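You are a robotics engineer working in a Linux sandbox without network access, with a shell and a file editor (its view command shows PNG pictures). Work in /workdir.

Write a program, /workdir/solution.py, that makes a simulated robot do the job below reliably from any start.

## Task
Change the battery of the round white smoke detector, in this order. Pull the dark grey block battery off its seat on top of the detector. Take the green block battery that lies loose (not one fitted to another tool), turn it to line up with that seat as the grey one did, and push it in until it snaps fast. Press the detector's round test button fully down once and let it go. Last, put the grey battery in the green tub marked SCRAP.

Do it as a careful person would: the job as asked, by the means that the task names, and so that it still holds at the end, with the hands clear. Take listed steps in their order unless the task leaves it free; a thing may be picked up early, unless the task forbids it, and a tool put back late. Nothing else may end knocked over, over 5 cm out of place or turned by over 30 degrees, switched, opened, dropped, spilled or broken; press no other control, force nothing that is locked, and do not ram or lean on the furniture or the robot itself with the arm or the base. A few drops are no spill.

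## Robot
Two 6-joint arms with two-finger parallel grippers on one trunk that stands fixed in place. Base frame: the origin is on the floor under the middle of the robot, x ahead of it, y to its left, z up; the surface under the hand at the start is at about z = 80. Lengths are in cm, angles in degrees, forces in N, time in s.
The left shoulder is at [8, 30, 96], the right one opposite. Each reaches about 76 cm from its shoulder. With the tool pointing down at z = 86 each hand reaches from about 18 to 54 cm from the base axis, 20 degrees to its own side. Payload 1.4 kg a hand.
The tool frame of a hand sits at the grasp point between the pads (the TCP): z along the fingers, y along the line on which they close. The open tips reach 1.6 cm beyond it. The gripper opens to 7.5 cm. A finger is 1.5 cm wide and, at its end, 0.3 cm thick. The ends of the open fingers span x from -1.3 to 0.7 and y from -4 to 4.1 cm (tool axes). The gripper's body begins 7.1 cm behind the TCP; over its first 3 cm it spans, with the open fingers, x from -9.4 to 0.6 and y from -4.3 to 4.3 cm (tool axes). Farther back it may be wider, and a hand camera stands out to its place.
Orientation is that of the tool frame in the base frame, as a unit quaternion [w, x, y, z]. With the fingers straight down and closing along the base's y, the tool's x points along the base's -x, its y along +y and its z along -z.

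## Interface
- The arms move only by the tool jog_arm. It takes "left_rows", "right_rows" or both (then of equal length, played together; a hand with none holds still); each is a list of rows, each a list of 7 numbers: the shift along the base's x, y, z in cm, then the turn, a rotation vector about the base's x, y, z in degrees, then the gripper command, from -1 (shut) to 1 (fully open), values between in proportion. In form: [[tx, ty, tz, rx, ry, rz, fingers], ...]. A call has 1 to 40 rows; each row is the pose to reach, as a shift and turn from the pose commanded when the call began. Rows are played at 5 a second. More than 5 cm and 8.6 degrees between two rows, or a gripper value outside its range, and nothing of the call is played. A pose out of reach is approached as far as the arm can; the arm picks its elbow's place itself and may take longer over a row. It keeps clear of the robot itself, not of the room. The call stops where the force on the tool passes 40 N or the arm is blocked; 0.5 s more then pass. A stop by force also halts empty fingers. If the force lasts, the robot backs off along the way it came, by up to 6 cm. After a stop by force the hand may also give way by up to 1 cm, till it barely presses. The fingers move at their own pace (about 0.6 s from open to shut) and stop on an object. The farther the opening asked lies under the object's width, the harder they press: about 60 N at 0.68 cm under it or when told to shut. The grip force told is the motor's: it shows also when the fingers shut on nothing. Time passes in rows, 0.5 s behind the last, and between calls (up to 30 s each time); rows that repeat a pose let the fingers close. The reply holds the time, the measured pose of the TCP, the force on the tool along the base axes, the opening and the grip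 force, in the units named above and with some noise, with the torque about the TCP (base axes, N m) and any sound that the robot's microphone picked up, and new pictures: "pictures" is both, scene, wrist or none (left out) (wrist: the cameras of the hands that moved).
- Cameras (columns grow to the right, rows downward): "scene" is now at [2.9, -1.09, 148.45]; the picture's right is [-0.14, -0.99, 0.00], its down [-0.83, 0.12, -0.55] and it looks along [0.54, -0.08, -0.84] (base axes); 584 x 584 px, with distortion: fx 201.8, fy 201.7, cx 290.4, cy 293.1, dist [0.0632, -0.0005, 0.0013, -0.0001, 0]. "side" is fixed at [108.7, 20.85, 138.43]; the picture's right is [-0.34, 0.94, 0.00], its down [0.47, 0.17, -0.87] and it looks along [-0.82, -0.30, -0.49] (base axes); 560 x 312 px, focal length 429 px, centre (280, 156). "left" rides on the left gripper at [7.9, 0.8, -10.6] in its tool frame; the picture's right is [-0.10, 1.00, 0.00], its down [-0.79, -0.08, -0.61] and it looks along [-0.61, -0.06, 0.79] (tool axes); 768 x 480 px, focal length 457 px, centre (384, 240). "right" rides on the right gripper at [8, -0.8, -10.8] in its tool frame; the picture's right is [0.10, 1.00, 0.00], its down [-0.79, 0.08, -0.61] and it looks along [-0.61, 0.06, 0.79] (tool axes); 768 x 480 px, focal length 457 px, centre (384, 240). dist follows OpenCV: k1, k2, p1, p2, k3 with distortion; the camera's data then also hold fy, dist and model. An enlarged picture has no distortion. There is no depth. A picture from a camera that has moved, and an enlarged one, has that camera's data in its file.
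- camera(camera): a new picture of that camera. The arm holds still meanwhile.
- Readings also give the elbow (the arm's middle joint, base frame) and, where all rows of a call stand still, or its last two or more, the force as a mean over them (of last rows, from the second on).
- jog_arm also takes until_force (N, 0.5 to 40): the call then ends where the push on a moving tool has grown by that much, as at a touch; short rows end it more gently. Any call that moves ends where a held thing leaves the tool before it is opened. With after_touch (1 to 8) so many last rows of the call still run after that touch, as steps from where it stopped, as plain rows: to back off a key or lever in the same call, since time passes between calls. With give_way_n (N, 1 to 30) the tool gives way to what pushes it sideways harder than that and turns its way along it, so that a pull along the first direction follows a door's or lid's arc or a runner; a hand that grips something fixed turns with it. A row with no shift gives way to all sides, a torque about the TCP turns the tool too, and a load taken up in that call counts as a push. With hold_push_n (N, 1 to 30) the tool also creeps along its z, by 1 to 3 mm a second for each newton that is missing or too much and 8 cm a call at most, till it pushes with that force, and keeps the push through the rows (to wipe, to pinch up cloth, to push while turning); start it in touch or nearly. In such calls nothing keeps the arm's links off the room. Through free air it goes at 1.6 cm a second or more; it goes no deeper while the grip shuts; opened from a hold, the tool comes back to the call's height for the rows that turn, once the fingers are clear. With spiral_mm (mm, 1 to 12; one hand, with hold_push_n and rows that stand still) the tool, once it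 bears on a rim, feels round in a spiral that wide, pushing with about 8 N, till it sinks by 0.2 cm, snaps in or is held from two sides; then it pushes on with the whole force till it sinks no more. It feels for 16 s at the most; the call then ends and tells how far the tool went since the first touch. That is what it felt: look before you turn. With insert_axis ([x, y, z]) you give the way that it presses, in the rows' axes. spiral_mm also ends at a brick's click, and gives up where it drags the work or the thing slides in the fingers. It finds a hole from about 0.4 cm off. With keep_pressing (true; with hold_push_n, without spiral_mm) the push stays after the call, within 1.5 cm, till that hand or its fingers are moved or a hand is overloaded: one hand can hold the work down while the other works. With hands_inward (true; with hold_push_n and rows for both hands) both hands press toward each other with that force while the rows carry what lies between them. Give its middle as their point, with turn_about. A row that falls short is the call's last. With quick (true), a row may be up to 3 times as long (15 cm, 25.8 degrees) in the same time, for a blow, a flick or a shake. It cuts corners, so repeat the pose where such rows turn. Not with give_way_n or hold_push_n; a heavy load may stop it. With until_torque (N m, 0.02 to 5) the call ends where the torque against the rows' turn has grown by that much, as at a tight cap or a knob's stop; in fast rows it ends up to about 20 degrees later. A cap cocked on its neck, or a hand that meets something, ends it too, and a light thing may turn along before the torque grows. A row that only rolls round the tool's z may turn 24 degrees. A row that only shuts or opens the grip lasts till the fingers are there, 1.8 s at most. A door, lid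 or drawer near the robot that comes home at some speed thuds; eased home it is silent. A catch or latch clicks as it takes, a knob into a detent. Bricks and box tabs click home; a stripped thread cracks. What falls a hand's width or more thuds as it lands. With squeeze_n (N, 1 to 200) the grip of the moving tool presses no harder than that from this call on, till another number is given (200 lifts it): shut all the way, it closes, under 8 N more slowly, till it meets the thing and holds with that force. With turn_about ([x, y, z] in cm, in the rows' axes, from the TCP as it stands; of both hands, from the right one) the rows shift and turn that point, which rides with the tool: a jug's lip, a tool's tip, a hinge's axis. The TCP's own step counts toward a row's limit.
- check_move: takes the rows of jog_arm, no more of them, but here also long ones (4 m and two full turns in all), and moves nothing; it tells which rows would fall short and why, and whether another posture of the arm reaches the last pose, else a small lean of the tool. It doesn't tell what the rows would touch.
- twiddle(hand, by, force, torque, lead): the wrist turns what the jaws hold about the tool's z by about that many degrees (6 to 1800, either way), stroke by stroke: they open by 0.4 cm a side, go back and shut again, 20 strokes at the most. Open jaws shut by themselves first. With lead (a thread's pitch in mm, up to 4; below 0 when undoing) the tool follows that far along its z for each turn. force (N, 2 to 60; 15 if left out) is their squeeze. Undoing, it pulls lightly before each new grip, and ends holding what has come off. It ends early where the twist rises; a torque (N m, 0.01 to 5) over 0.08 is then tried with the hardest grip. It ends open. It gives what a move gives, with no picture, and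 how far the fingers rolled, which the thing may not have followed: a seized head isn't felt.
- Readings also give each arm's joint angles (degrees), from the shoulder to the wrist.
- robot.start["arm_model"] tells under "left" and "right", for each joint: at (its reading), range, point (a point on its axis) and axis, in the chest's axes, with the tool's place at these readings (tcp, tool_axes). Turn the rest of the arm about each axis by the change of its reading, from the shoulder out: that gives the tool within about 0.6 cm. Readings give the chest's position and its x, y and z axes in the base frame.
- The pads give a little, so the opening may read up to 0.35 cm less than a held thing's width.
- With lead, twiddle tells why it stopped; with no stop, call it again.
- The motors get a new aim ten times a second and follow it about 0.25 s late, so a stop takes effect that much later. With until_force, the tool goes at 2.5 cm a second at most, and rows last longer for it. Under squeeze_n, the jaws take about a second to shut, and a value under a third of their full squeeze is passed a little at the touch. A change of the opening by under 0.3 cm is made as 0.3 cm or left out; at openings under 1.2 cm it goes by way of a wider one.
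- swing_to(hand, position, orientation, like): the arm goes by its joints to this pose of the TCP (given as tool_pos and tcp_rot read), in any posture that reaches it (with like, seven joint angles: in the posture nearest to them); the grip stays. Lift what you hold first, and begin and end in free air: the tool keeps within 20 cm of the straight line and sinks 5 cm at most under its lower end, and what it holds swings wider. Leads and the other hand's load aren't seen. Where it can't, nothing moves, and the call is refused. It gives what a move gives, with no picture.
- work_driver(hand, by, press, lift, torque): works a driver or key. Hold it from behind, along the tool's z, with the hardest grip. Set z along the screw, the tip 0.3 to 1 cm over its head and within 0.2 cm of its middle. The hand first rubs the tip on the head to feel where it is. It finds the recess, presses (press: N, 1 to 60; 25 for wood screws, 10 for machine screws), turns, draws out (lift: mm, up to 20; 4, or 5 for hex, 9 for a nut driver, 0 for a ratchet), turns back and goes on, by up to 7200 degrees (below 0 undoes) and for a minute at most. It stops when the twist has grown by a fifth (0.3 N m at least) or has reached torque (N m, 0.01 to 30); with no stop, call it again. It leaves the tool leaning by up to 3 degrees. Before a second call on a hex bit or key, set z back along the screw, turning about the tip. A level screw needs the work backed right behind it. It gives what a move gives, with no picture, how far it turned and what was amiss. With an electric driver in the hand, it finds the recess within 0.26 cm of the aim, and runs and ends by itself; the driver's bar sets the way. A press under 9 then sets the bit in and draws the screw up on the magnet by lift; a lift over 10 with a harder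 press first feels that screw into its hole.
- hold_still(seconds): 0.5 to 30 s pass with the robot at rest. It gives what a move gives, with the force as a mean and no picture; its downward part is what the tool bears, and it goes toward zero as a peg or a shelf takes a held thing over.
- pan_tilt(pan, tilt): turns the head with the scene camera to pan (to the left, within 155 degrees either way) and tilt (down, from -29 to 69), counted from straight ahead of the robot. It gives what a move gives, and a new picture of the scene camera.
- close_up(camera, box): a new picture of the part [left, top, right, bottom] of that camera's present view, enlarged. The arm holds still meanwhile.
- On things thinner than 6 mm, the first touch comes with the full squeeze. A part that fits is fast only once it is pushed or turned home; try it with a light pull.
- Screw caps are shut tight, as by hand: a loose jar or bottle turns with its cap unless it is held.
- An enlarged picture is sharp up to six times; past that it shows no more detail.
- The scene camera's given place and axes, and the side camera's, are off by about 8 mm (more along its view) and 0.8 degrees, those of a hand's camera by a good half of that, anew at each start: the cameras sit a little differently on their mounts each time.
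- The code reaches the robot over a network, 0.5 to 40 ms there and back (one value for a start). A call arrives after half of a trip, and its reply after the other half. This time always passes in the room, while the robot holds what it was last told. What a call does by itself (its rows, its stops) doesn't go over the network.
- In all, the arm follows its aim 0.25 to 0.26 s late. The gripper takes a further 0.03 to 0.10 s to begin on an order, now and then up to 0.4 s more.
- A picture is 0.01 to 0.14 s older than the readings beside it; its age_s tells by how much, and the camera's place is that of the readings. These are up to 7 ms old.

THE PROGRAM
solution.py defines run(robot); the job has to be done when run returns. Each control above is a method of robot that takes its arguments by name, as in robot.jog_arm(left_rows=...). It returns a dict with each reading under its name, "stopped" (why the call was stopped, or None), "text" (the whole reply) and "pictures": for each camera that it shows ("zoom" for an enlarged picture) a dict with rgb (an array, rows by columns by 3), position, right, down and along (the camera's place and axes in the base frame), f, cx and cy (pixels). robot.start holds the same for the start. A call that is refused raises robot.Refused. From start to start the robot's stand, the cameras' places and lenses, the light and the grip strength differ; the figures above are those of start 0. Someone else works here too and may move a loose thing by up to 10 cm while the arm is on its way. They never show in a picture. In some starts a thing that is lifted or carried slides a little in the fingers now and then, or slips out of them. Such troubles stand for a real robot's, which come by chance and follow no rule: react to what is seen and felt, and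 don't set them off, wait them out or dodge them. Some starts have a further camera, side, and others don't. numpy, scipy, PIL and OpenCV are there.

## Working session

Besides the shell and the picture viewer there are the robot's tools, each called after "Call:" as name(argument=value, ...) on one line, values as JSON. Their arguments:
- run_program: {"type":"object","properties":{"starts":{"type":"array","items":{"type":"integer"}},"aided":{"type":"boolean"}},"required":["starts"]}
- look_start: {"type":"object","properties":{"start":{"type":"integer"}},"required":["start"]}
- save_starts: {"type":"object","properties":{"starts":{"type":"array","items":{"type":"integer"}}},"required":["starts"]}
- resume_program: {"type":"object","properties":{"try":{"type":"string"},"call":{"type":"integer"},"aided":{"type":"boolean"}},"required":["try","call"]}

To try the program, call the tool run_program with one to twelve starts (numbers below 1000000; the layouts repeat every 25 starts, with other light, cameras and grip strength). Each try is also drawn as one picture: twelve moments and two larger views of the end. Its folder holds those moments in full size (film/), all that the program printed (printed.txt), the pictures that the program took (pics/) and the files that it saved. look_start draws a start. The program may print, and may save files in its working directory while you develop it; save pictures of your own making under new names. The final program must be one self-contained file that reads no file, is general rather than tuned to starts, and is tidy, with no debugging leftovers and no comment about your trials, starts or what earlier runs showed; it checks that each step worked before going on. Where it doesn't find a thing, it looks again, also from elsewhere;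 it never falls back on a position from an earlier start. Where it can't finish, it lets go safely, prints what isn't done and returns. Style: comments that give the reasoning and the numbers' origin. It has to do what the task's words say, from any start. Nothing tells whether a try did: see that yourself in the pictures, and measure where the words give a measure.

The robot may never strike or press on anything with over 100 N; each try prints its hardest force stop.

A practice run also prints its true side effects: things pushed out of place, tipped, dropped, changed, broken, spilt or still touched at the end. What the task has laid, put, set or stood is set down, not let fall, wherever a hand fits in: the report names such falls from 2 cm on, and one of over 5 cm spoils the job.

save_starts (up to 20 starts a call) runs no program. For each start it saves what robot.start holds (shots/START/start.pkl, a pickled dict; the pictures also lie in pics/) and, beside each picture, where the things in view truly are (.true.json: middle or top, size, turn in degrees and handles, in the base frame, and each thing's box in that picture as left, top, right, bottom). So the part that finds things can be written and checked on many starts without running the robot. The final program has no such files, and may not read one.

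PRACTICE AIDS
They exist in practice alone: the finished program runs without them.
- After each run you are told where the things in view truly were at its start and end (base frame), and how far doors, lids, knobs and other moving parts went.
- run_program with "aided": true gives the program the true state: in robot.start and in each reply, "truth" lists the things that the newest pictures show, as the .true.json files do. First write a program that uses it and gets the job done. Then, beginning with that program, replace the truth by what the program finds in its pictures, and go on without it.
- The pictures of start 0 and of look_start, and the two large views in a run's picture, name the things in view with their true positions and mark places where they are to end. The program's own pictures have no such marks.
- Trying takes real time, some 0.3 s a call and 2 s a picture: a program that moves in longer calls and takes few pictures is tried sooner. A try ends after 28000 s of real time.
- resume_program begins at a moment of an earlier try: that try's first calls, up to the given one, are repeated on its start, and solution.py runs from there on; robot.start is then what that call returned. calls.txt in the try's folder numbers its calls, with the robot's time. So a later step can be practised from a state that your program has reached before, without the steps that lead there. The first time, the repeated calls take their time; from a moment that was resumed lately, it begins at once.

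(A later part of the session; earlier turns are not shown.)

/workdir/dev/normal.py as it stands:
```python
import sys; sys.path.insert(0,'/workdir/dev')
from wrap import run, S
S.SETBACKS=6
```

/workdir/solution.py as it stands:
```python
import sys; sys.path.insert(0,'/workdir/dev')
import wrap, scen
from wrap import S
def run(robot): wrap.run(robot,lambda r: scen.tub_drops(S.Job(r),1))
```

```bash
cd /workdir; cp dev/normal.py solution.py; cp dev/sol.py dev/sol_v9.py
```

```text
(no output)
```

Call:
run_program(starts=[135,136,137,138,139,140,141,142,143,144,145,146], aided=true)

```text
start 135: the program ran to its end; ended at 158 s after 120 calls; force stops 0; side effects: none; picture: runs/073_start135/film.png
truly, at the start (base frame, cm): smoke detector middle [45.0, 5.0, 81.5], turned 0.0 degrees; smoke detector test button middle [45.0, 2.8, 83.4], slid to -0.0 (shut 0.0, open 0.4); grey block battery middle [45.0, 7.0, 83.9], turned 0.0 degrees; green offcut tub middle [47.0, -23.0, 83.5], turned -90.0 degrees; green block battery middle [45.0, 18.0, 80.8], turned 0.0 degrees; pipe offcut middle [44.2, -26.0, 81.1], turned -81.0 degrees; pipe offcut middle [47.2, -25.9, 81.1], turned -63.0 degrees; pipe offcut middle [44.2, -19.0, 81.1], turned -90.0 degrees; pipe offcut middle [47.2, -18.9, 81.1], turned -72.0 degrees; pipe offcut middle [50.2, -18.9, 81.1], turned -54.0 degrees; fixing batten middle [63.0, 32.0, 82.2], turned -90.0 degrees; stud offcut middle [63.0, 7.0, 83.1], turned -90.0 degrees; skirting sample middle [62.5, -21.0, 85.9], turned -90.0 degrees; oak moulding middle [62.0, -44.0, 84.0], turned -90.0 degrees; claw hammer middle [75.8, 26.3, 81.6], turned -90.0 degrees; drill driver chuck middle [78.7, 41.0, 100.7],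 turned to -0.0 degrees (shut 0.0, open 360.0)
truly, at the end (base frame, cm): smoke detector middle [45.0, 5.1, 81.5], turned 0.0 degrees; smoke detector test button middle [45.0, 2.9, 83.4], slid to -0.0 (shut 0.0, open 0.4); grey block battery middle [50.0, -23.2, 81.2], turned 0.0 degrees; green offcut tub middle [47.0, -23.0, 83.5], turned -90.0 degrees; pipe offcut middle [44.2, -26.0, 81.1], turned -81.0 degrees; pipe offcut middle [47.2, -25.9, 81.1], turned -63.0 degrees; pipe offcut middle [44.2, -19.0, 81.1], turned -90.0 degrees; pipe offcut middle [47.2, -18.9, 81.1], turned -72.0 degrees; pipe offcut middle [50.3, -18.7, 81.1], turned -50.0 degrees; fixing batten middle [63.0, 32.0, 82.2], turned -90.0 degrees; oak moulding middle [62.0, -44.0, 84.0], turned -90.0 degrees; green block battery middle [45.0, 7.1, 83.9], turned -1.0 degrees; sunk screw head middle [63.0, 22.0, 84.4], turned to -0.0 degrees (shut 0.0, open 360.0); skirting sample middle [62.5, -21.0, 85.9], turned -90.0 degrees
truly, parts that move: smoke detector test button slides from 0 (shut) to 4 (open) mm: -0 at the start, -0 to 4 on the way, -0 at the end; drill driver chuck turns from 0 (shut) to 360 (open) degrees: -0 at the start, -0 to -0 on the way, -0 at the end; glue gun trigger slides from 0 (shut) to 12 (open) mm: -0 at the start, -0 to -0 on the way, -0 at the end; glue gun switch turns from -8 (shut) to 8 (open) degrees: -8 at the start, -8 to -8 on the way, -8 at the end; left screw head turns from 0 (shut) to 360 (open) degrees: -0 at the start, -0 to -0 on the way, -0 at the end; middle screw head turns from 0 (shut) to 360 (open) degrees: -0 at the start, -0 to -0 on the way, -0 at the end; sunk screw head turns from 0 (shut) to 360 (open) degrees: -0 at the start, -0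 to -0 on the way, -0 at the end; middle screw slides from 0 (shut) to 22 (open) mm: -0 at the start, -0 to -0 on the way, -0 at the end
done: pull off the grey battery
done: snap in the green battery
done: press the test button
done: put the grey battery in the tub

start 136: the program ran to its end; ended at 170 s after 126 calls; force stops 0; side effects: none; picture: runs/073_start136/film.png
truly, at the start (base frame, cm): smoke detector middle [50.0, 5.0, 81.5], turned 0.0 degrees; smoke detector test button middle [50.0, 2.8, 83.4], slid to -0.0 (shut 0.0, open 0.4); grey block battery middle [50.0, 7.0, 83.9], turned 0.0 degrees; green offcut tub middle [52.0, -23.0, 83.5], turned -90.0 degrees; pipe offcut middle [49.2, -26.0, 81.1], turned -81.0 degrees; pipe offcut middle [52.2, -25.9, 81.1], turned -63.0 degrees; pipe offcut middle [49.2, -19.0, 81.1], turned -90.0 degrees; green block battery middle [50.0, 18.0, 80.8], turned 0.0 degrees; pipe offcut middle [52.2, -18.9, 81.1], turned -72.0 degrees; pipe offcut middle [55.2, -18.9, 81.1], turned -54.0 degrees; fixing batten middle [68.0, 32.0, 82.2], turned -90.0 degrees; skirting sample middle [67.5, -21.0, 85.9], turned -90.0 degrees; oak moulding middle [67.0, -44.0, 84.0], turned -90.0 degrees; stud offcut middle [68.0, 7.0, 83.1], turned -90.0 degrees; claw hammer middle [80.8, 26.3, 81.6], turned -90.0 degrees; fluted dowel middle [81.0, -25.0, 85.2], slid to 0.0 (shut 0.0, open 2.5)
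truly, at the end (base frame, cm): smoke detector middle [50.0, 4.9, 81.5], turned 0.0 degrees; smoke detector test button middle [50.0, 2.7, 83.4], slid to -0.0 (shut 0.0, open 0.4); grey block battery middle [55.2, -23.4, 81.2], turned 0.0 degrees; green offcut tub middle [52.0, -23.0, 83.5], turned -90.0 degrees; pipe offcut middle [49.2, -26.0, 81.2], turned -81.0 degrees; pipe offcut middle [52.2, -25.9, 81.2], turned -63.0 degrees; pipe offcut middle [49.2, -19.0, 81.1], turned -90.0 degrees; pipe offcut middle [52.2, -18.9, 81.2], turned -72.0 degrees; pipe offcut middle [56.0, -17.8, 81.2], turned -53.0 degrees; fixing batten middle [68.0, 32.0, 82.2], turned -90.0 degrees; oak moulding middle [67.0, -44.0, 84.0], turned -90.0 degrees; green block battery middle [50.0, 6.9, 83.9], turned 0.0 degrees; sunk screw head middle [68.0, 22.0, 84.4], turned to -0.0 degrees (shut 0.0, open 360.0); skirting sample middle [67.5, -21.0, 85.9], turned -90.0 degrees
truly, parts that move: smoke detector test button slides from 0 (shut) to 4 (open) mm: -0 at the start, -0 to 4 on the way, -0 at the end; fluted dowel slides from 0 (shut) to 25 (open) mm: 0 at the start, 0 to 0 on the way, 0 at the end; left screw head turns from 0 (shut) to 360 (open) degrees: -0 at the start, -0 to -0 on the way, -0 at the end; middle screw head turns from 0 (shut) to 360 (open) degrees: -0 at the start, -0 to -0 on the way, -0 at the end; sunk screw head turns from 0 (shut) to 360 (open) degrees: -0 at the start, -0 to -0 on the way, -0 at the end; middle screw slides from 0 (shut) to 22 (open) mm: -0 at the start, -0 to -0 on the way, -0 at the end; proud nail slides from 0 (shut) to 16 (open) mm: 0 at the start, 0 to 0 on the way, 0 at the end; left screw slides from 0 (shut) to 22 (open)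 mm: -0 at the start, -0 to -0 on the way, -0 at the end
done: pull off the grey battery
done: snap in the green battery
done: press the test button
done: put the grey battery in the tub

start 137: the program ran to its end; ended at 156 s after 118 calls; force stops 0; side effects: none; picture: runs/073_start137/film.png
truly, at the start (base frame, cm): smoke detector middle [50.0, 10.0, 81.5], turned 0.0 degrees; smoke detector test button middle [50.0, 7.8, 83.4], slid to -0.0 (shut 0.0, open 0.4); grey block battery middle [50.0, 12.0, 83.9], turned 0.0 degrees; green offcut tub middle [52.0, -18.0, 83.5], turned -90.0 degrees; green block battery middle [50.0, 23.0, 80.8], turned 0.0 degrees; pipe offcut middle [49.2, -21.0, 81.1], turned -81.0 degrees; pipe offcut middle [52.2, -20.9, 81.1], turned -63.0 degrees; pipe offcut middle [49.2, -14.0, 81.1], turned -90.0 degrees; pipe offcut middle [52.2, -13.9, 81.1], turned -72.0 degrees; pipe offcut middle [55.2, -13.9, 81.1], turned -54.0 degrees; oak moulding middle [67.0, -39.0, 84.0], turned -90.0 degrees; fixing batten middle [68.0, 37.0, 82.2], turned -90.0 degrees; skirting sample middle [67.5, -16.0, 85.9], turned -90.0 degrees; stud offcut middle [68.0, 12.0, 83.1], turned -90.0 degrees; claw hammer middle [80.8, 31.3, 81.6], turned -90.0 degrees; dowel joint block middle [81.0, -20.0, 82.0], turned -90.0 degrees
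truly, at the end (base frame, cm): smoke detector middle [50.1, 10.0, 81.5], turned -1.0 degrees; smoke detector test button middle [50.1, 7.8, 83.4], slid to -0.0 (shut 0.0, open 0.4); grey block battery middle [55.2, -18.3, 81.2], turned 0.0 degrees; green offcut tub middle [52.0, -18.0, 83.5], turned -90.0 degrees; pipe offcut middle [49.2, -21.0, 81.2], turned -81.0 degrees; pipe offcut middle [52.2, -20.9, 81.2], turned -63.0 degrees; pipe offcut middle [49.2, -14.0, 81.2], turned -90.0 degrees; pipe offcut middle [52.2, -13.9, 81.2], turned -72.0 degrees; oak moulding middle [67.0, -39.0, 84.0], turned -90.0 degrees; pipe offcut middle [55.5, -13.2, 81.2], turned -52.0 degrees; fixing batten middle [68.0, 37.0, 82.2], turned -90.0 degrees; green block battery middle [50.1, 12.0, 83.9], turned -1.0 degrees; sunk screw head middle [68.0, 27.0, 84.4], turned to -0.0 degrees (shut 0.0, open 360.0); skirting sample middle [67.5, -16.0, 85.9], turned -90.0 degrees; glue gun trigger middle [74.1, -55.4, 88.5], slid to -0.0 (shut 0.0, open 1.2); glue gun switch middle [75.0, -57.0, 94.9], turned to -8.0 degrees (shut -8.0, open 8.0)
truly, parts that move: smoke detector test button slides from 0 (shut) to 4 (open) mm: -0 at the start, -0 to 4 on the way, -0 at the end; glue gun switch turns from -8 (shut) to 8 (open) degrees: -8 at the start, -8 to -8 on the way, -8 at the end; middle screw head turns from 0 (shut) to 360 (open) degrees: -0 at the start, -0 to -0 on the way, -0 at the end; left screw head turns from 0 (shut) to 360 (open) degrees: -0 at the start, -0 to -0 on the way, -0 at the end; sunk screw head turns from 0 (shut) to 360 (open) degrees: -0 at the start, -0 to -0 on the way, -0 at the end; middle screw slides from 0 (shut) to 22 (open) mm: -0 at the start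, -0 to -0 on the way, -0 at the end; left screw slides from 0 (shut) to 22 (open) mm: -0 at the start, -0 to -0 on the way, -0 at the end; proud nail slides from 0 (shut) to 16 (open) mm: 0 at the start, 0 to 0 on the way, 0 at the end
done: pull off the grey battery
done: snap in the green battery
done: press the test button
done: put the grey battery in the tub

start 138: the program ran to its end; ended at 196 s after 138 calls; force stops 0; side effects: none; picture: runs/073_start138/film.png
truly, at the start (base frame, cm): smoke detector middle [50.0, 0.0, 81.5], turned 0.0 degrees; smoke detector test button middle [50.0, -2.2, 83.4], slid to -0.0 (shut 0.0, open 0.4); grey block battery middle [50.0, 2.0, 83.9], turned 0.0 degrees; green offcut tub middle [52.0, -28.0, 83.5], turned -90.0 degrees; pipe offcut middle [49.2, -31.0, 81.1], turned -81.0 degrees; pipe offcut middle [49.2, -24.0, 81.1], turned -90.0 degrees; pipe offcut middle [52.2, -30.9, 81.1], turned -63.0 degrees; pipe offcut middle [52.2, -23.9, 81.1], turned -72.0 degrees; pipe offcut middle [55.2, -23.9, 81.1], turned -54.0 degrees; green block battery middle [50.0, 13.0, 80.8], turned 0.0 degrees; fixing batten middle [68.0, 27.0, 82.2], turned -90.0 degrees; skirting sample middle [67.5, -26.0, 85.9], turned -90.0 degrees; oak moulding middle [67.0, -49.0, 84.0], turned -90.0 degrees; proud nail middle [68.0, 2.0, 87.3], slid to 0.0 (shut 0.0, open 1.6); stud offcut middle [68.0, 2.0, 83.1], turned -90.0 degrees; claw hammer middle [80.8, 21.3, 81.6], turned -90.0 degrees
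truly, at the end (base frame, cm): smoke detector middle [50.0, 0.2, 81.5], turned -1.0 degrees; smoke detector test button middle [49.9, -2.0, 83.4], slid to -0.0 (shut 0.0, open 0.4); grey block battery middle [55.2, -28.3, 81.2], turned 0.0 degrees; green offcut tub middle [52.0, -28.0, 83.5], turned -90.0 degrees; pipe offcut middle [49.2, -31.0, 81.1], turned -81.0 degrees; pipe offcut middle [52.2, -30.9, 81.1], turned -63.0 degrees; pipe offcut middle [49.2, -24.0, 81.1], turned -90.0 degrees; pipe offcut middle [52.2, -23.9, 81.1], turned -72.0 degrees; pipe offcut middle [55.8, -23.0, 81.2], turned -52.0 degrees; oak moulding middle [67.0, -49.0, 84.0], turned -90.0 degrees; fixing batten middle [68.0, 27.0, 82.2], turned -90.0 degrees; skirting sample middle [67.5, -26.0, 85.9], turned -90.0 degrees; sunk screw head middle [68.0, 17.0, 84.4], turned to -0.0 degrees (shut 0.0, open 360.0); green block battery middle [50.0, 2.2, 83.9], turned 0.0 degrees
truly, parts that move: smoke detector test button slides from 0 (shut) to 4 (open) mm: -0 at the start, -0 to 4 on the way, -0 at the end; proud nail slides from 0 (shut) to 16 (open) mm: 0 at the start, 0 to 0 on the way, 0 at the end; fluted dowel slides from 0 (shut) to 25 (open) mm: 0 at the start, 0 to 0 on the way, 0 at the end; left screw head turns from 0 (shut) to 360 (open) degrees: -0 at the start, -0 to -0 on the way, -0 at the end; middle screw head turns from 0 (shut) to 360 (open) degrees: -0 at the start, -0 to -0 on the way, -0 at the end; sunk screw head turns from 0 (shut) to 360 (open) degrees: -0 at the start, -0 to -0 on the way, -0 at the end; middle screw slides from 0 (shut) to 22 (open) mm: -0 at the start, -0 to -0 on the way, -0 at the end; left screw slides from 0 (shut) to 22 (open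) mm: -0 at the start, -0 to -0 on the way, -0 at the end
done: pull off the grey battery
done: snap in the green battery
done: press the test button
setback: the grey battery is not where it was
done: put the grey battery in the tub

start 139: the program ran to its end; ended at 155 s after 120 calls; force stops 0; side effects: none; picture: runs/073_start139/film.png
truly, at the start (base frame, cm): smoke detector middle [45.0, 5.0, 81.5], turned 0.0 degrees; smoke detector test button middle [45.0, 2.8, 83.4], slid to -0.0 (shut 0.0, open 0.4); grey block battery middle [45.0, 7.0, 83.9], turned 0.0 degrees; green offcut tub middle [47.0, -23.0, 83.5], turned -90.0 degrees; green block battery middle [45.0, 18.0, 80.8], turned 0.0 degrees; pipe offcut middle [44.2, -26.0, 81.1], turned -81.0 degrees; pipe offcut middle [47.2, -25.9, 81.1], turned -63.0 degrees; pipe offcut middle [44.2, -19.0, 81.1], turned -90.0 degrees; pipe offcut middle [47.2, -18.9, 81.1], turned -72.0 degrees; pipe offcut middle [50.2, -18.9, 81.1], turned -54.0 degrees; fixing batten middle [63.0, 32.0, 82.2], turned -90.0 degrees; sunk screw head middle [63.0, 22.0, 84.4], turned to -0.0 degrees (shut 0.0, open 360.0); proud nail middle [63.0, 7.0, 87.3], slid to 0.0 (shut 0.0, open 1.6); stud offcut middle [63.0, 7.0, 83.1], turned -90.0 degrees; skirting sample middle [62.5, -21.0, 85.9], turned -90.0 degrees; oak moulding middle [62.0, -44.0, 84.0], turned -90.0 degrees
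truly, at the end (base frame, cm): smoke detector middle [45.2, 5.0, 81.5], turned 1.0 degrees; smoke detector test button middle [45.2, 2.8, 83.4], slid to -0.0 (shut 0.0, open 0.4); grey block battery middle [50.3, -23.0, 81.2], turned 0.0 degrees; green offcut tub middle [47.0, -23.0, 83.5], turned -90.0 degrees; pipe offcut middle [44.2, -26.0, 81.2], turned -81.0 degrees; pipe offcut middle [47.2, -25.9, 81.2], turned -63.0 degrees; pipe offcut middle [44.2, -19.0, 81.2], turned -90.0 degrees; pipe offcut middle [47.2, -18.9, 81.2], turned -72.0 degrees; oak moulding middle [62.0, -44.0, 84.0], turned -90.0 degrees; pipe offcut middle [50.3, -18.0, 81.2], turned -50.0 degrees; fixing batten middle [63.0, 32.0, 82.2], turned -90.0 degrees; sunk screw head middle [63.0, 22.0, 84.4], turned to -0.0 degrees (shut 0.0, open 360.0); green block battery middle [45.1, 7.0, 83.9], turned 0.0 degrees; skirting sample middle [62.5, -21.0, 85.9], turned -90.0 degrees; glue gun trigger middle [69.1, -60.4, 88.5], slid to -0.0 (shut 0.0, open 1.2); glue gun switch middle [70.0, -62.0, 94.9], turned to -8.0 degrees (shut -8.0, open 8.0)
truly, parts that move: smoke detector test button slides from 0 (shut) to 4 (open) mm: -0 at the start, -0 to 4 on the way, -0 at the end; sunk screw head turns from 0 (shut) to 360 (open) degrees: -0 at the start, -0 to -0 on the way, -0 at the end; proud nail slides from 0 (shut) to 16 (open) mm: 0 at the start, 0 to 0 on the way, 0 at the end; glue gun trigger slides from 0 (shut) to 12 (open) mm: -0 at the start, -0 to -0 on the way, -0 at the end; glue gun switch turns from -8 (shut) to 8 (open) degrees: -8 at the start, -8 to -8 on the way, -8 at the end; left screw head turns from 0 (shut) to 360 (open) degrees: -0 at the start, -0 to -0 on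 the way, -0 at the end; middle screw head turns from 0 (shut) to 360 (open) degrees: -0 at the start, -0 to -0 on the way, -0 at the end; middle screw slides from 0 (shut) to 22 (open) mm: -0 at the start, -0 to -0 on the way, -0 at the end
done: pull off the grey battery
done: snap in the green battery
done: press the test button
done: put the grey battery in the tub

start 140: the program ran to its end; ended at 161 s after 116 calls; force stops 0; side effects: none; picture: runs/073_start140/film.png
truly, at the start (base frame, cm): smoke detector middle [50.0, 5.0, 81.5], turned 0.0 degrees; smoke detector test button middle [50.0, 2.8, 83.4], slid to -0.0 (shut 0.0, open 0.4); grey block battery middle [50.0, 7.0, 83.9], turned 0.0 degrees; green offcut tub middle [52.0, -23.0, 83.5], turned -90.0 degrees; pipe offcut middle [49.2, -26.0, 81.1], turned -81.0 degrees; pipe offcut middle [52.2, -25.9, 81.1], turned -63.0 degrees; pipe offcut middle [49.2, -19.0, 81.1], turned -90.0 degrees; green block battery middle [50.0, 18.0, 80.8], turned 0.0 degrees; pipe offcut middle [52.2, -18.9, 81.1], turned -72.0 degrees; pipe offcut middle [55.2, -18.9, 81.1], turned -54.0 degrees; fixing batten middle [68.0, 32.0, 82.2], turned -90.0 degrees; skirting sample middle [67.5, -21.0, 85.9], turned -90.0 degrees; oak moulding middle [67.0, -44.0, 84.0], turned -90.0 degrees; stud offcut middle [68.0, 7.0, 83.1], turned -90.0 degrees; claw hammer middle [80.8, 26.3, 81.6], turned -90.0 degrees; fluted dowel middle [81.0, -25.0, 85.2], slid to 0.0 (shut 0.0, open 2.5)
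truly, at the end (base frame, cm): smoke detector middle [50.2, 5.1, 81.5], turned -1.0 degrees; smoke detector test button middle [50.1, 2.9, 83.4], slid to -0.0 (shut 0.0, open 0.4); grey block battery middle [54.7, -23.0, 81.2], turned 0.0 degrees; green offcut tub middle [52.0, -23.0, 83.5], turned -90.0 degrees; pipe offcut middle [49.2, -26.0, 81.2], turned -81.0 degrees; pipe offcut middle [52.2, -25.9, 81.2], turned -63.0 degrees; pipe offcut middle [49.2, -19.0, 81.2], turned -90.0 degrees; pipe offcut middle [52.2, -18.9, 81.2], turned -72.0 degrees; pipe offcut middle [55.6, -18.4, 81.2], turned -51.0 degrees; oak moulding middle [67.0, -44.0, 84.0], turned -90.0 degrees; fixing batten middle [68.0, 32.0, 82.2], turned -90.0 degrees; green block battery middle [50.2, 7.0, 83.9], turned -1.0 degrees; sunk screw head middle [68.0, 22.0, 84.4], turned to -0.0 degrees (shut 0.0, open 360.0); skirting sample middle [67.5, -21.0, 85.9], turned -90.0 degrees
truly, parts that move: smoke detector test button slides from 0 (shut) to 4 (open) mm: -0 at the start, -0 to 4 on the way, -0 at the end; fluted dowel slides from 0 (shut) to 25 (open) mm: 0 at the start, 0 to 0 on the way, 0 at the end; left screw head turns from 0 (shut) to 360 (open) degrees: -0 at the start, -0 to -0 on the way, -0 at the end; middle screw head turns from 0 (shut) to 360 (open) degrees: -0 at the start, -0 to -0 on the way, -0 at the end; sunk screw head turns from 0 (shut) to 360 (open) degrees: -0 at the start, -0 to -0 on the way, -0 at the end; middle screw slides from 0 (shut) to 22 (open) mm: -0 at the start, -0 to -0 on the way, -0 at the end; proud nail slides from 0 (shut) to 16 (open) mm: 0 at the start, 0 to 0 on the way, 0 at the end; left screw slides from 0 (shut) to 22 (open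) mm: -0 at the start, -0 to -0 on the way, -0 at the end
done: pull off the grey battery
done: snap in the green battery
done: press the test button
setback: the grey battery lies otherwise than expected
done: put the grey battery in the tub

start 141: the program ran to its end; ended at 169 s after 125 calls; force stops 0; side effects: none; picture: runs/073_start141/film.png
truly, at the start (base frame, cm): smoke detector middle [50.0, 10.0, 81.5], turned 0.0 degrees; smoke detector test button middle [50.0, 7.8, 83.4], slid to -0.0 (shut 0.0, open 0.4); grey block battery middle [50.0, 12.0, 83.9], turned 0.0 degrees; green offcut tub middle [52.0, -18.0, 83.5], turned -90.0 degrees; green block battery middle [50.0, 23.0, 80.8], turned 0.0 degrees; pipe offcut middle [49.2, -21.0, 81.1], turned -81.0 degrees; pipe offcut middle [52.2, -20.9, 81.1], turned -63.0 degrees; pipe offcut middle [49.2, -14.0, 81.1], turned -90.0 degrees; pipe offcut middle [52.2, -13.9, 81.1], turned -72.0 degrees; pipe offcut middle [55.2, -13.9, 81.1], turned -54.0 degrees; fixing batten middle [68.0, 37.0, 82.2], turned -90.0 degrees; oak moulding middle [67.0, -39.0, 84.0], turned -90.0 degrees; skirting sample middle [67.5, -16.0, 85.9], turned -90.0 degrees; stud offcut middle [68.0, 12.0, 83.1], turned -90.0 degrees; claw hammer middle [80.8, 31.3, 81.6], turned -90.0 degrees; dowel joint block middle [81.0, -20.0, 82.0], turned -90.0 degrees
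truly, at the end (base frame, cm): smoke detector middle [50.0, 10.1, 81.5], turned -2.0 degrees; smoke detector test button middle [50.0, 7.9, 83.4], slid to -0.0 (shut 0.0, open 0.4); grey block battery middle [55.2, -18.3, 81.2], turned 0.0 degrees; green offcut tub middle [52.0, -18.0, 83.5], turned -90.0 degrees; pipe offcut middle [49.2, -21.0, 81.1], turned -81.0 degrees; pipe offcut middle [52.2, -20.9, 81.1], turned -63.0 degrees; green block battery middle [50.1, 12.1, 83.9], turned -2.0 degrees; pipe offcut middle [49.2, -14.0, 81.1], turned -90.0 degrees; oak moulding middle [67.0, -39.0, 84.0], turned -90.0 degrees; pipe offcut middle [52.2, -13.9, 81.1], turned -72.0 degrees; fixing batten middle [68.0, 37.0, 82.2], turned -90.0 degrees; sunk screw head middle [68.0, 27.0, 84.4], turned to -0.0 degrees (shut 0.0, open 360.0); pipe offcut middle [55.1, -13.6, 81.1], turned -52.0 degrees
truly, parts that move: smoke detector test button slides from 0 (shut) to 4 (open) mm: -0 at the start, -0 to 4 on the way, -0 at the end; glue gun switch turns from -8 (shut) to 8 (open) degrees: -8 at the start, -8 to -8 on the way, -8 at the end; middle screw head turns from 0 (shut) to 360 (open) degrees: -0 at the start, -0 to -0 on the way, -0 at the end; left screw head turns from 0 (shut) to 360 (open) degrees: -0 at the start, -0 to -0 on the way, -0 at the end; sunk screw head turns from 0 (shut) to 360 (open) degrees: -0 at the start, -0 to -0 on the way, -0 at the end; middle screw slides from 0 (shut) to 22 (open) mm: -0 at the start, -0 to -0 on the way, -0 at the end; proud nail slides from 0 (shut) to 16 (open) mm: 0 at the start, 0 to 0 on the way, 0 at the end; left screw slides from 0 (shut) to 22 (open) mm: -0 at the start, -0 to -0 on the way, -0 at the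 end
done: pull off the grey battery
done: snap in the green battery
done: press the test button
done: put the grey battery in the tub

start 142: the program ran to its end; ended at 180 s after 132 calls; force stops 0; side effects: none; picture: runs/073_start142/film.png
truly, at the start (base frame, cm): smoke detector middle [50.0, 0.0, 81.5], turned 0.0 degrees; smoke detector test button middle [50.0, -2.2, 83.4], slid to -0.0 (shut 0.0, open 0.4); grey block battery middle [50.0, 2.0, 83.9], turned 0.0 degrees; green offcut tub middle [52.0, -28.0, 83.5], turned -90.0 degrees; pipe offcut middle [49.2, -31.0, 81.1], turned -81.0 degrees; pipe offcut middle [49.2, -24.0, 81.1], turned -90.0 degrees; pipe offcut middle [52.2, -30.9, 81.1], turned -63.0 degrees; pipe offcut middle [52.2, -23.9, 81.1], turned -72.0 degrees; pipe offcut middle [55.2, -23.9, 81.1], turned -54.0 degrees; green block battery middle [50.0, 13.0, 80.8], turned 0.0 degrees; fixing batten middle [68.0, 27.0, 82.2], turned -90.0 degrees; skirting sample middle [67.5, -26.0, 85.9], turned -90.0 degrees; oak moulding middle [67.0, -49.0, 84.0], turned -90.0 degrees; stud offcut middle [68.0, 2.0, 83.1], turned -90.0 degrees; dowel joint block middle [81.0, -30.0, 82.0], turned -90.0 degrees; claw hammer middle [80.8, 21.3, 81.6], turned -90.0 degrees
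truly, at the end (base frame, cm): smoke detector middle [50.0, -0.2, 81.5], turned 1.0 degrees; smoke detector test button middle [50.0, -2.4, 83.4], slid to -0.0 (shut 0.0, open 0.4); grey block battery middle [55.2, -28.3, 81.2], turned 0.0 degrees; green offcut tub middle [52.0, -28.0, 83.5], turned -90.0 degrees; pipe offcut middle [49.2, -31.0, 81.2], turned -81.0 degrees; pipe offcut middle [52.2, -30.9, 81.2], turned -63.0 degrees; pipe offcut middle [49.2, -24.0, 81.1], turned -90.0 degrees; pipe offcut middle [52.2, -23.9, 81.2], turned -72.0 degrees; pipe offcut middle [55.9, -22.7, 81.2], turned -52.0 degrees; oak moulding middle [67.0, -49.0, 84.0], turned -90.0 degrees; fixing batten middle [68.0, 27.0, 82.2], turned -90.0 degrees; skirting sample middle [67.5, -26.0, 85.9], turned -90.0 degrees
truly, parts that move: smoke detector test button slides from 0 (shut) to 4 (open) mm: -0 at the start, -0 to 4 on the way, -0 at the end; fluted dowel slides from 0 (shut) to 25 (open) mm: 0 at the start, 0 to 0 on the way, 0 at the end; left screw head turns from 0 (shut) to 360 (open) degrees: -0 at the start, -0 to -0 on the way, -0 at the end; middle screw head turns from 0 (shut) to 360 (open) degrees: -0 at the start, -0 to -0 on the way, -0 at the end; middle screw slides from 0 (shut) to 22 (open) mm: -0 at the start, -0 to -0 on the way, -0 at the end; sunk screw head turns from 0 (shut) to 360 (open) degrees: -0 at the start, -0 to -0 on the way, -0 at the end; proud nail slides from 0 (shut) to 16 (open) mm: 0 at the start, 0 to 0 on the way, 0 at the end; left screw slides from 0 (shut) to 22 (open) mm: -0 at the start, -0 to -0 on the way, -0 at the end
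done: pull off the grey battery
done: snap in the green battery
done: press the test button
done: put the grey battery in the tub

start 143: the program ran to its end; ended at 154 s after 119 calls; force stops 0; side effects: none; picture: runs/073_start143/film.png
truly, at the start (base frame, cm): smoke detector middle [45.0, 5.0, 81.5], turned 0.0 degrees; smoke detector test button middle [45.0, 2.8, 83.4], slid to -0.0 (shut 0.0, open 0.4); grey block battery middle [45.0, 7.0, 83.9], turned 0.0 degrees; green offcut tub middle [47.0, -23.0, 83.5], turned -90.0 degrees; green block battery middle [45.0, 18.0, 80.8], turned 0.0 degrees; pipe offcut middle [44.2, -26.0, 81.1], turned -81.0 degrees; pipe offcut middle [47.2, -25.9, 81.1], turned -63.0 degrees; pipe offcut middle [44.2, -19.0, 81.1], turned -90.0 degrees; pipe offcut middle [47.2, -18.9, 81.1], turned -72.0 degrees; pipe offcut middle [50.2, -18.9, 81.1], turned -54.0 degrees; fixing batten middle [63.0, 32.0, 82.2], turned -90.0 degrees; proud nail middle [63.0, 7.0, 87.3], slid to 0.0 (shut 0.0, open 1.6); stud offcut middle [63.0, 7.0, 83.1], turned -90.0 degrees; skirting sample middle [62.5, -21.0, 85.9], turned -90.0 degrees; oak moulding middle [62.0, -44.0, 84.0], turned -90.0 degrees; claw hammer middle [75.8, 26.3, 81.6], turned -90.0 degrees
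truly, at the end (base frame, cm): smoke detector middle [45.0, 5.0, 81.5], turned 0.0 degrees; smoke detector test button middle [45.0, 2.8, 83.4], slid to -0.0 (shut 0.0, open 0.4); grey block battery middle [50.1, -23.6, 81.2], turned 0.0 degrees; green offcut tub middle [47.0, -23.0, 83.5], turned -90.0 degrees; pipe offcut middle [44.2, -26.0, 81.1], turned -81.0 degrees; pipe offcut middle [47.2, -25.9, 81.1], turned -63.0 degrees; pipe offcut middle [44.2, -19.0, 81.1], turned -90.0 degrees; pipe offcut middle [47.2, -18.9, 81.1], turned -72.0 degrees; pipe offcut middle [50.2, -18.9, 81.1], turned -54.0 degrees; oak moulding middle [62.0, -44.0, 84.0], turned -90.0 degrees; fixing batten middle [63.0, 32.0, 82.2], turned -90.0 degrees; green block battery middle [45.0, 7.0, 83.9], turned 0.0 degrees; sunk screw head middle [63.0, 22.0, 84.4], turned to -0.0 degrees (shut 0.0, open 360.0); skirting sample middle [62.5, -21.0, 85.9], turned -90.0 degrees; glue gun trigger middle [69.1, -60.4, 88.5], slid to -0.0 (shut 0.0, open 1.2); glue gun switch middle [70.0, -62.0, 94.9], turned to -8.0 degrees (shut -8.0, open 8.0)
truly, parts that move: smoke detector test button slides from 0 (shut) to 4 (open) mm: -0 at the start, -0 to 4 on the way, -0 at the end; proud nail slides from 0 (shut) to 16 (open) mm: 0 at the start, 0 to 0 on the way, 0 at the end; glue gun trigger slides from 0 (shut) to 12 (open) mm: -0 at the start, -0 to -0 on the way, -0 at the end; glue gun switch turns from -8 (shut) to 8 (open) degrees: -8 at the start, -8 to -8 on the way, -8 at the end; left screw head turns from 0 (shut) to 360 (open) degrees: -0 at the start, -0 to -0 on the way, -0 at the end; middle screw head turns from 0 (shut) to 360 (open) degrees: -0 at the start, -0 to -0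 on the way, -0 at the end; sunk screw head turns from 0 (shut) to 360 (open) degrees: -0 at the start, -0 to -0 on the way, -0 at the end; middle screw slides from 0 (shut) to 22 (open) mm: -0 at the start, -0 to -0 on the way, -0 at the end
done: pull off the grey battery
done: snap in the green battery
done: press the test button
done: put the grey battery in the tub

start 144: the program ran to its end; ended at 169 s after 124 calls; force stops 0; side effects: none; picture: runs/073_start144/film.png
truly, at the start (base frame, cm): smoke detector middle [50.0, 5.0, 81.5], turned 0.0 degrees; smoke detector test button middle [50.0, 2.8, 83.4], slid to -0.0 (shut 0.0, open 0.4); grey block battery middle [50.0, 7.0, 83.9], turned 0.0 degrees; green offcut tub middle [52.0, -23.0, 83.5], turned -90.0 degrees; pipe offcut middle [49.2, -26.0, 81.1], turned -81.0 degrees; pipe offcut middle [52.2, -25.9, 81.1], turned -63.0 degrees; pipe offcut middle [49.2, -19.0, 81.1], turned -90.0 degrees; green block battery middle [50.0, 18.0, 80.8], turned 0.0 degrees; pipe offcut middle [52.2, -18.9, 81.1], turned -72.0 degrees; pipe offcut middle [55.2, -18.9, 81.1], turned -54.0 degrees; fixing batten middle [68.0, 32.0, 82.2], turned -90.0 degrees; skirting sample middle [67.5, -21.0, 85.9], turned -90.0 degrees; oak moulding middle [67.0, -44.0, 84.0], turned -90.0 degrees; stud offcut middle [68.0, 7.0, 83.1], turned -90.0 degrees; claw hammer middle [80.8, 26.3, 81.6], turned -90.0 degrees; fluted dowel middle [81.0, -25.0, 85.2], slid to 0.0 (shut 0.0, open 2.5)
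truly, at the end (base frame, cm): smoke detector middle [50.1, 5.1, 81.5], turned 0.0 degrees; smoke detector test button middle [50.1, 2.9, 83.4], slid to -0.0 (shut 0.0, open 0.4); grey block battery middle [55.5, -23.1, 81.2], turned -1.0 degrees; green offcut tub middle [52.0, -23.0, 83.5], turned -90.0 degrees; pipe offcut middle [49.2, -26.0, 81.2], turned -81.0 degrees; pipe offcut middle [52.2, -25.9, 81.2], turned -63.0 degrees; pipe offcut middle [49.2, -19.0, 81.2], turned -90.0 degrees; pipe offcut middle [52.2, -18.9, 81.2], turned -72.0 degrees; oak moulding middle [67.0, -44.0, 84.0], turned -90.0 degrees; green block battery middle [50.1, 7.1, 83.9], turned 0.0 degrees; pipe offcut middle [55.8, -17.9, 81.2], turned -52.0 degrees; fixing batten middle [68.0, 32.0, 82.2], turned -90.0 degrees; sunk screw head middle [68.0, 22.0, 84.4], turned to -0.0 degrees (shut 0.0, open 360.0); skirting sample middle [67.5, -21.0, 85.9], turned -90.0 degrees; glue gun trigger middle [74.1, -60.4, 88.5], slid to -0.0 (shut 0.0, open 1.2); glue gun switch middle [75.0, -62.0, 94.9], turned to -8.0 degrees (shut -8.0, open 8.0)
truly, parts that move: smoke detector test button slides from 0 (shut) to 4 (open) mm: -0 at the start, -0 to 4 on the way, -0 at the end; fluted dowel slides from 0 (shut) to 25 (open) mm: 0 at the start, 0 to 0 on the way, 0 at the end; left screw head turns from 0 (shut) to 360 (open) degrees: -0 at the start, -0 to -0 on the way, -0 at the end; middle screw head turns from 0 (shut) to 360 (open) degrees: -0 at the start, -0 to -0 on the way, -0 at the end; sunk screw head turns from 0 (shut) to 360 (open) degrees: -0 at the start, -0 to -0 on the way, -0 at the end; middle screw slides from 0 (shut) to 22 (open) mm: -0 at the start, -0 to -0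 on the way, -0 at the end; proud nail slides from 0 (shut) to 16 (open) mm: 0 at the start, 0 to 0 on the way, 0 at the end; left screw slides from 0 (shut) to 22 (open) mm: -0 at the start, -0 to -0 on the way, -0 at the end
done: pull off the grey battery
done: snap in the green battery
done: press the test button
done: put the grey battery in the tub

start 145: the program ran to its end; ended at 169 s after 129 calls; force stops 0; side effects: none; picture: runs/073_start145/film.png
truly, at the start (base frame, cm): smoke detector middle [50.0, 10.0, 81.5], turned 0.0 degrees; smoke detector test button middle [50.0, 7.8, 83.4], slid to -0.0 (shut 0.0, open 0.4); grey block battery middle [50.0, 12.0, 83.9], turned 0.0 degrees; green offcut tub middle [52.0, -18.0, 83.5], turned -90.0 degrees; green block battery middle [50.0, 23.0, 80.8], turned 0.0 degrees; pipe offcut middle [49.2, -21.0, 81.1], turned -81.0 degrees; pipe offcut middle [52.2, -20.9, 81.1], turned -63.0 degrees; pipe offcut middle [49.2, -14.0, 81.1], turned -90.0 degrees; pipe offcut middle [52.2, -13.9, 81.1], turned -72.0 degrees; pipe offcut middle [55.2, -13.9, 81.1], turned -54.0 degrees; middle screw head middle [68.0, 37.0, 86.6], turned to -0.0 degrees (shut 0.0, open 360.0); fixing batten middle [68.0, 37.0, 82.2], turned -90.0 degrees; oak moulding middle [67.0, -39.0, 84.0], turned -90.0 degrees; skirting sample middle [67.5, -16.0, 85.9], turned -90.0 degrees; proud nail middle [68.0, 12.0, 87.3], slid to 0.0 (shut 0.0, open 1.6); stud offcut middle [68.0, 12.0, 83.1], turned -90.0 degrees
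truly, at the end (base frame, cm): smoke detector middle [49.9, 10.1, 81.5], turned 1.0 degrees; smoke detector test button middle [49.9, 7.9, 83.4], slid to -0.0 (shut 0.0, open 0.4); grey block battery middle [54.9, -18.3, 81.2], turned 0.0 degrees; green offcut tub middle [52.0, -18.0, 83.5], turned -90.0 degrees; pipe offcut middle [49.2, -21.0, 81.2], turned -81.0 degrees; pipe offcut middle [52.1, -20.9, 81.2], turned -62.0 degrees; pipe offcut middle [49.2, -14.0, 81.2], turned -90.0 degrees; green block battery middle [49.8, 12.1, 83.9], turned 0.0 degrees; pipe offcut middle [52.2, -13.9, 81.2], turned -72.0 degrees; oak moulding middle [67.0, -39.0, 84.0], turned -90.0 degrees; middle screw head middle [68.0, 37.0, 86.6], turned to -0.0 degrees (shut 0.0, open 360.0); pipe offcut middle [54.9, -13.9, 81.1], turned -51.0 degrees; fixing batten middle [68.0, 37.0, 82.2], turned -90.0 degrees; sunk screw head middle [68.0, 27.0, 84.4], turned to -0.0 degrees (shut 0.0, open 360.0); glue gun trigger middle [74.1, -55.4, 88.5], slid to -0.0 (shut 0.0, open 1.2); glue gun switch middle [75.0, -57.0, 94.9], turned to -8.0 degrees (shut -8.0, open 8.0)
truly, parts that move: smoke detector test button slides from 0 (shut) to 4 (open) mm: -0 at the start, -0 to 4 on the way, -0 at the end; middle screw head turns from 0 (shut) to 360 (open) degrees: -0 at the start, -0 to -0 on the way, -0 at the end; proud nail slides from 0 (shut) to 16 (open) mm: 0 at the start, 0 to 0 on the way, 0 at the end; fluted dowel slides from 0 (shut) to 25 (open) mm: 0 at the start, 0 to 0 on the way, 0 at the end; left screw head turns from 0 (shut) to 360 (open) degrees: -0 at the start, -0 to -0 on the way, -0 at the end; sunk screw head turns from 0 (shut) to 360 (open) degrees: -0 at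 the start, -0 to -0 on the way, -0 at the end; middle screw slides from 0 (shut) to 22 (open) mm: -0 at the start, -0 to -0 on the way, -0 at the end; left screw slides from 0 (shut) to 22 (open) mm: -0 at the start, -0 to -0 on the way, -0 at the end
done: pull off the grey battery
done: snap in the green battery
done: press the test button
done: put the grey battery in the tub

start 146: the program ran to its end; ended at 170 s after 119 calls; force stops 0; side effects: none; picture: runs/073_start146/film.png
truly, at the start (base frame, cm): smoke detector middle [50.0, 0.0, 81.5], turned 0.0 degrees; smoke detector test button middle [50.0, -2.2, 83.4], slid to -0.0 (shut 0.0, open 0.4); grey block battery middle [50.0, 2.0, 83.9], turned 0.0 degrees; green offcut tub middle [52.0, -28.0, 83.5], turned -90.0 degrees; pipe offcut middle [49.2, -31.0, 81.1], turned -81.0 degrees; pipe offcut middle [49.2, -24.0, 81.1], turned -90.0 degrees; pipe offcut middle [52.2, -30.9, 81.1], turned -63.0 degrees; pipe offcut middle [52.2, -23.9, 81.1], turned -72.0 degrees; pipe offcut middle [55.2, -23.9, 81.1], turned -54.0 degrees; green block battery middle [50.0, 13.0, 80.8], turned 0.0 degrees; fixing batten middle [68.0, 27.0, 82.2], turned -90.0 degrees; skirting sample middle [67.5, -26.0, 85.9], turned -90.0 degrees; oak moulding middle [67.0, -49.0, 84.0], turned -90.0 degrees; stud offcut middle [68.0, 2.0, 83.1], turned -90.0 degrees; claw hammer middle [80.8, 21.3, 81.6], turned -90.0 degrees; dowel joint block middle [81.0, -30.0, 82.0], turned -90.0 degrees
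truly, at the end (base frame, cm): smoke detector middle [50.1, -0.1, 81.5], turned 0.0 degrees; smoke detector test button middle [50.1, -2.3, 83.4], slid to -0.0 (shut 0.0, open 0.4); grey block battery middle [55.1, -28.1, 81.2], turned 0.0 degrees; green offcut tub middle [52.0, -28.0, 83.5], turned -90.0 degrees; pipe offcut middle [49.2, -31.0, 81.1], turned -81.0 degrees; pipe offcut middle [52.2, -30.9, 81.1], turned -63.0 degrees; pipe offcut middle [49.2, -24.0, 81.1], turned -90.0 degrees; pipe offcut middle [52.2, -23.9, 81.1], turned -72.0 degrees; pipe offcut middle [55.2, -23.7, 81.1], turned -49.0 degrees; oak moulding middle [67.0, -49.0, 84.0], turned -90.0 degrees; fixing batten middle [68.0, 27.0, 82.2], turned -90.0 degrees; skirting sample middle [67.5, -26.0, 85.9], turned -90.0 degrees; green block battery middle [50.1, 1.9, 83.9], turned 0.0 degrees; sunk screw head middle [68.0, 17.0, 84.4], turned to -0.0 degrees (shut 0.0, open 360.0)
truly, parts that move: smoke detector test button slides from 0 (shut) to 4 (open) mm: -0 at the start, -0 to 4 on the way, -0 at the end; fluted dowel slides from 0 (shut) to 25 (open) mm: 0 at the start, 0 to 0 on the way, 0 at the end; left screw head turns from 0 (shut) to 360 (open) degrees: -0 at the start, -0 to -0 on the way, -0 at the end; middle screw head turns from 0 (shut) to 360 (open) degrees: -0 at the start, -0 to -0 on the way, -0 at the end; sunk screw head turns from 0 (shut) to 360 (open) degrees: -0 at the start, -0 to -0 on the way, -0 at the end; middle screw slides from 0 (shut) to 22 (open) mm: -0 at the start, -0 to -0 on the way, -0 at the end; proud nail slides from 0 (shut) to 16 (open) mm: 0 at the start, 0 to 0 on the way, 0 at the end; left screw slides from 0 (shut) to 22 (open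) mm: -0 at the start, -0 to -0 on the way, -0 at the end
done: pull off the grey battery
done: snap in the green battery
done: press the test button
done: put the grey battery in the tub
```

```bash
cd /workdir; python3 dev/stats.py 073 | head -8 | cut -c1-600; cp dev/sol.py solution.py; grep -n -i -E "truth|start [0-9]|run 0|trial|debug|open\(|import " solution.py; python3 -m pyflakes solution.py 2>&1 | head; wc solution.py
```

```text
073/135 pushes 1 misses 3 clicks 1 [120 t158] END ; 073/136 pushes 1 misses 3 clicks 1 [126 t170] END ; 073/137 pushes 1 misses 3 clicks 1 [118 t156] END ; 073/138 [102 t148] >> setback: the grey battery is not where it was
073/138 pushes 1 misses 3 clicks 1 [138 t196] END ; 073/139 pushes 1 misses 3 clicks 1 [120 t155] END ; 073/140 [89 t126] >> setback: the grey battery lies otherwise than expected
073/140 pushes 1 misses 3 clicks 1 [116 t161] END ; 073/141 pushes 1 misses 3 clicks 1 [125 t170] END ; 073/142 pushes 1 misses 3 clicks 1 [132 t180] END ; 073/143 pushes 1 misses 3 clicks 1 [119 t154] END ; 073/144 pushes 1 misses 3 clicks 1 [124 t169] END ; 073/145 pushes 1 misses 3 clicks 1 [129 t169] END ; 073/146 pushes 1 misses 3 clicks 1 [119 t170] END ; 
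survey       smoke detector 1 n 13 share min 0.88 (073/137) 2nd 0.88 med 0.89 | shown min 1.00 (073/137)
survey       scrap tub      1 n 13 share min 1.00 (073/135) 2nd 1.00 med 1.00 | shown min 1.00 (073/135)
survey       grey battery   1 n 13 share min 0.20 (073/138) 2nd 0.95 med 0.99 | shown min 1.00 (073/138)
survey       green battery  1 n 13 share min 0.96 (073/140) 2nd 0.98 med 1.00 | shown min 1.00 (073/140)
pin_detector smoke detector 1 n 12 share min 0.86 (073/142) 2nd 0.87 med 0.89 | shown min 0.93 (073/143)
11:import re
12:from collections import namedtuple
13:from contextlib import suppress
15:import cv2
16:import numpy as np
17:from scipy.spatial.transform import Rotation
821:        self.offset, self.twist = np.zeros(3), np.eye(3)       # from the readings to the truth
python3.13: No module named pyflakes
 1756 10388 84811 solution.py
```

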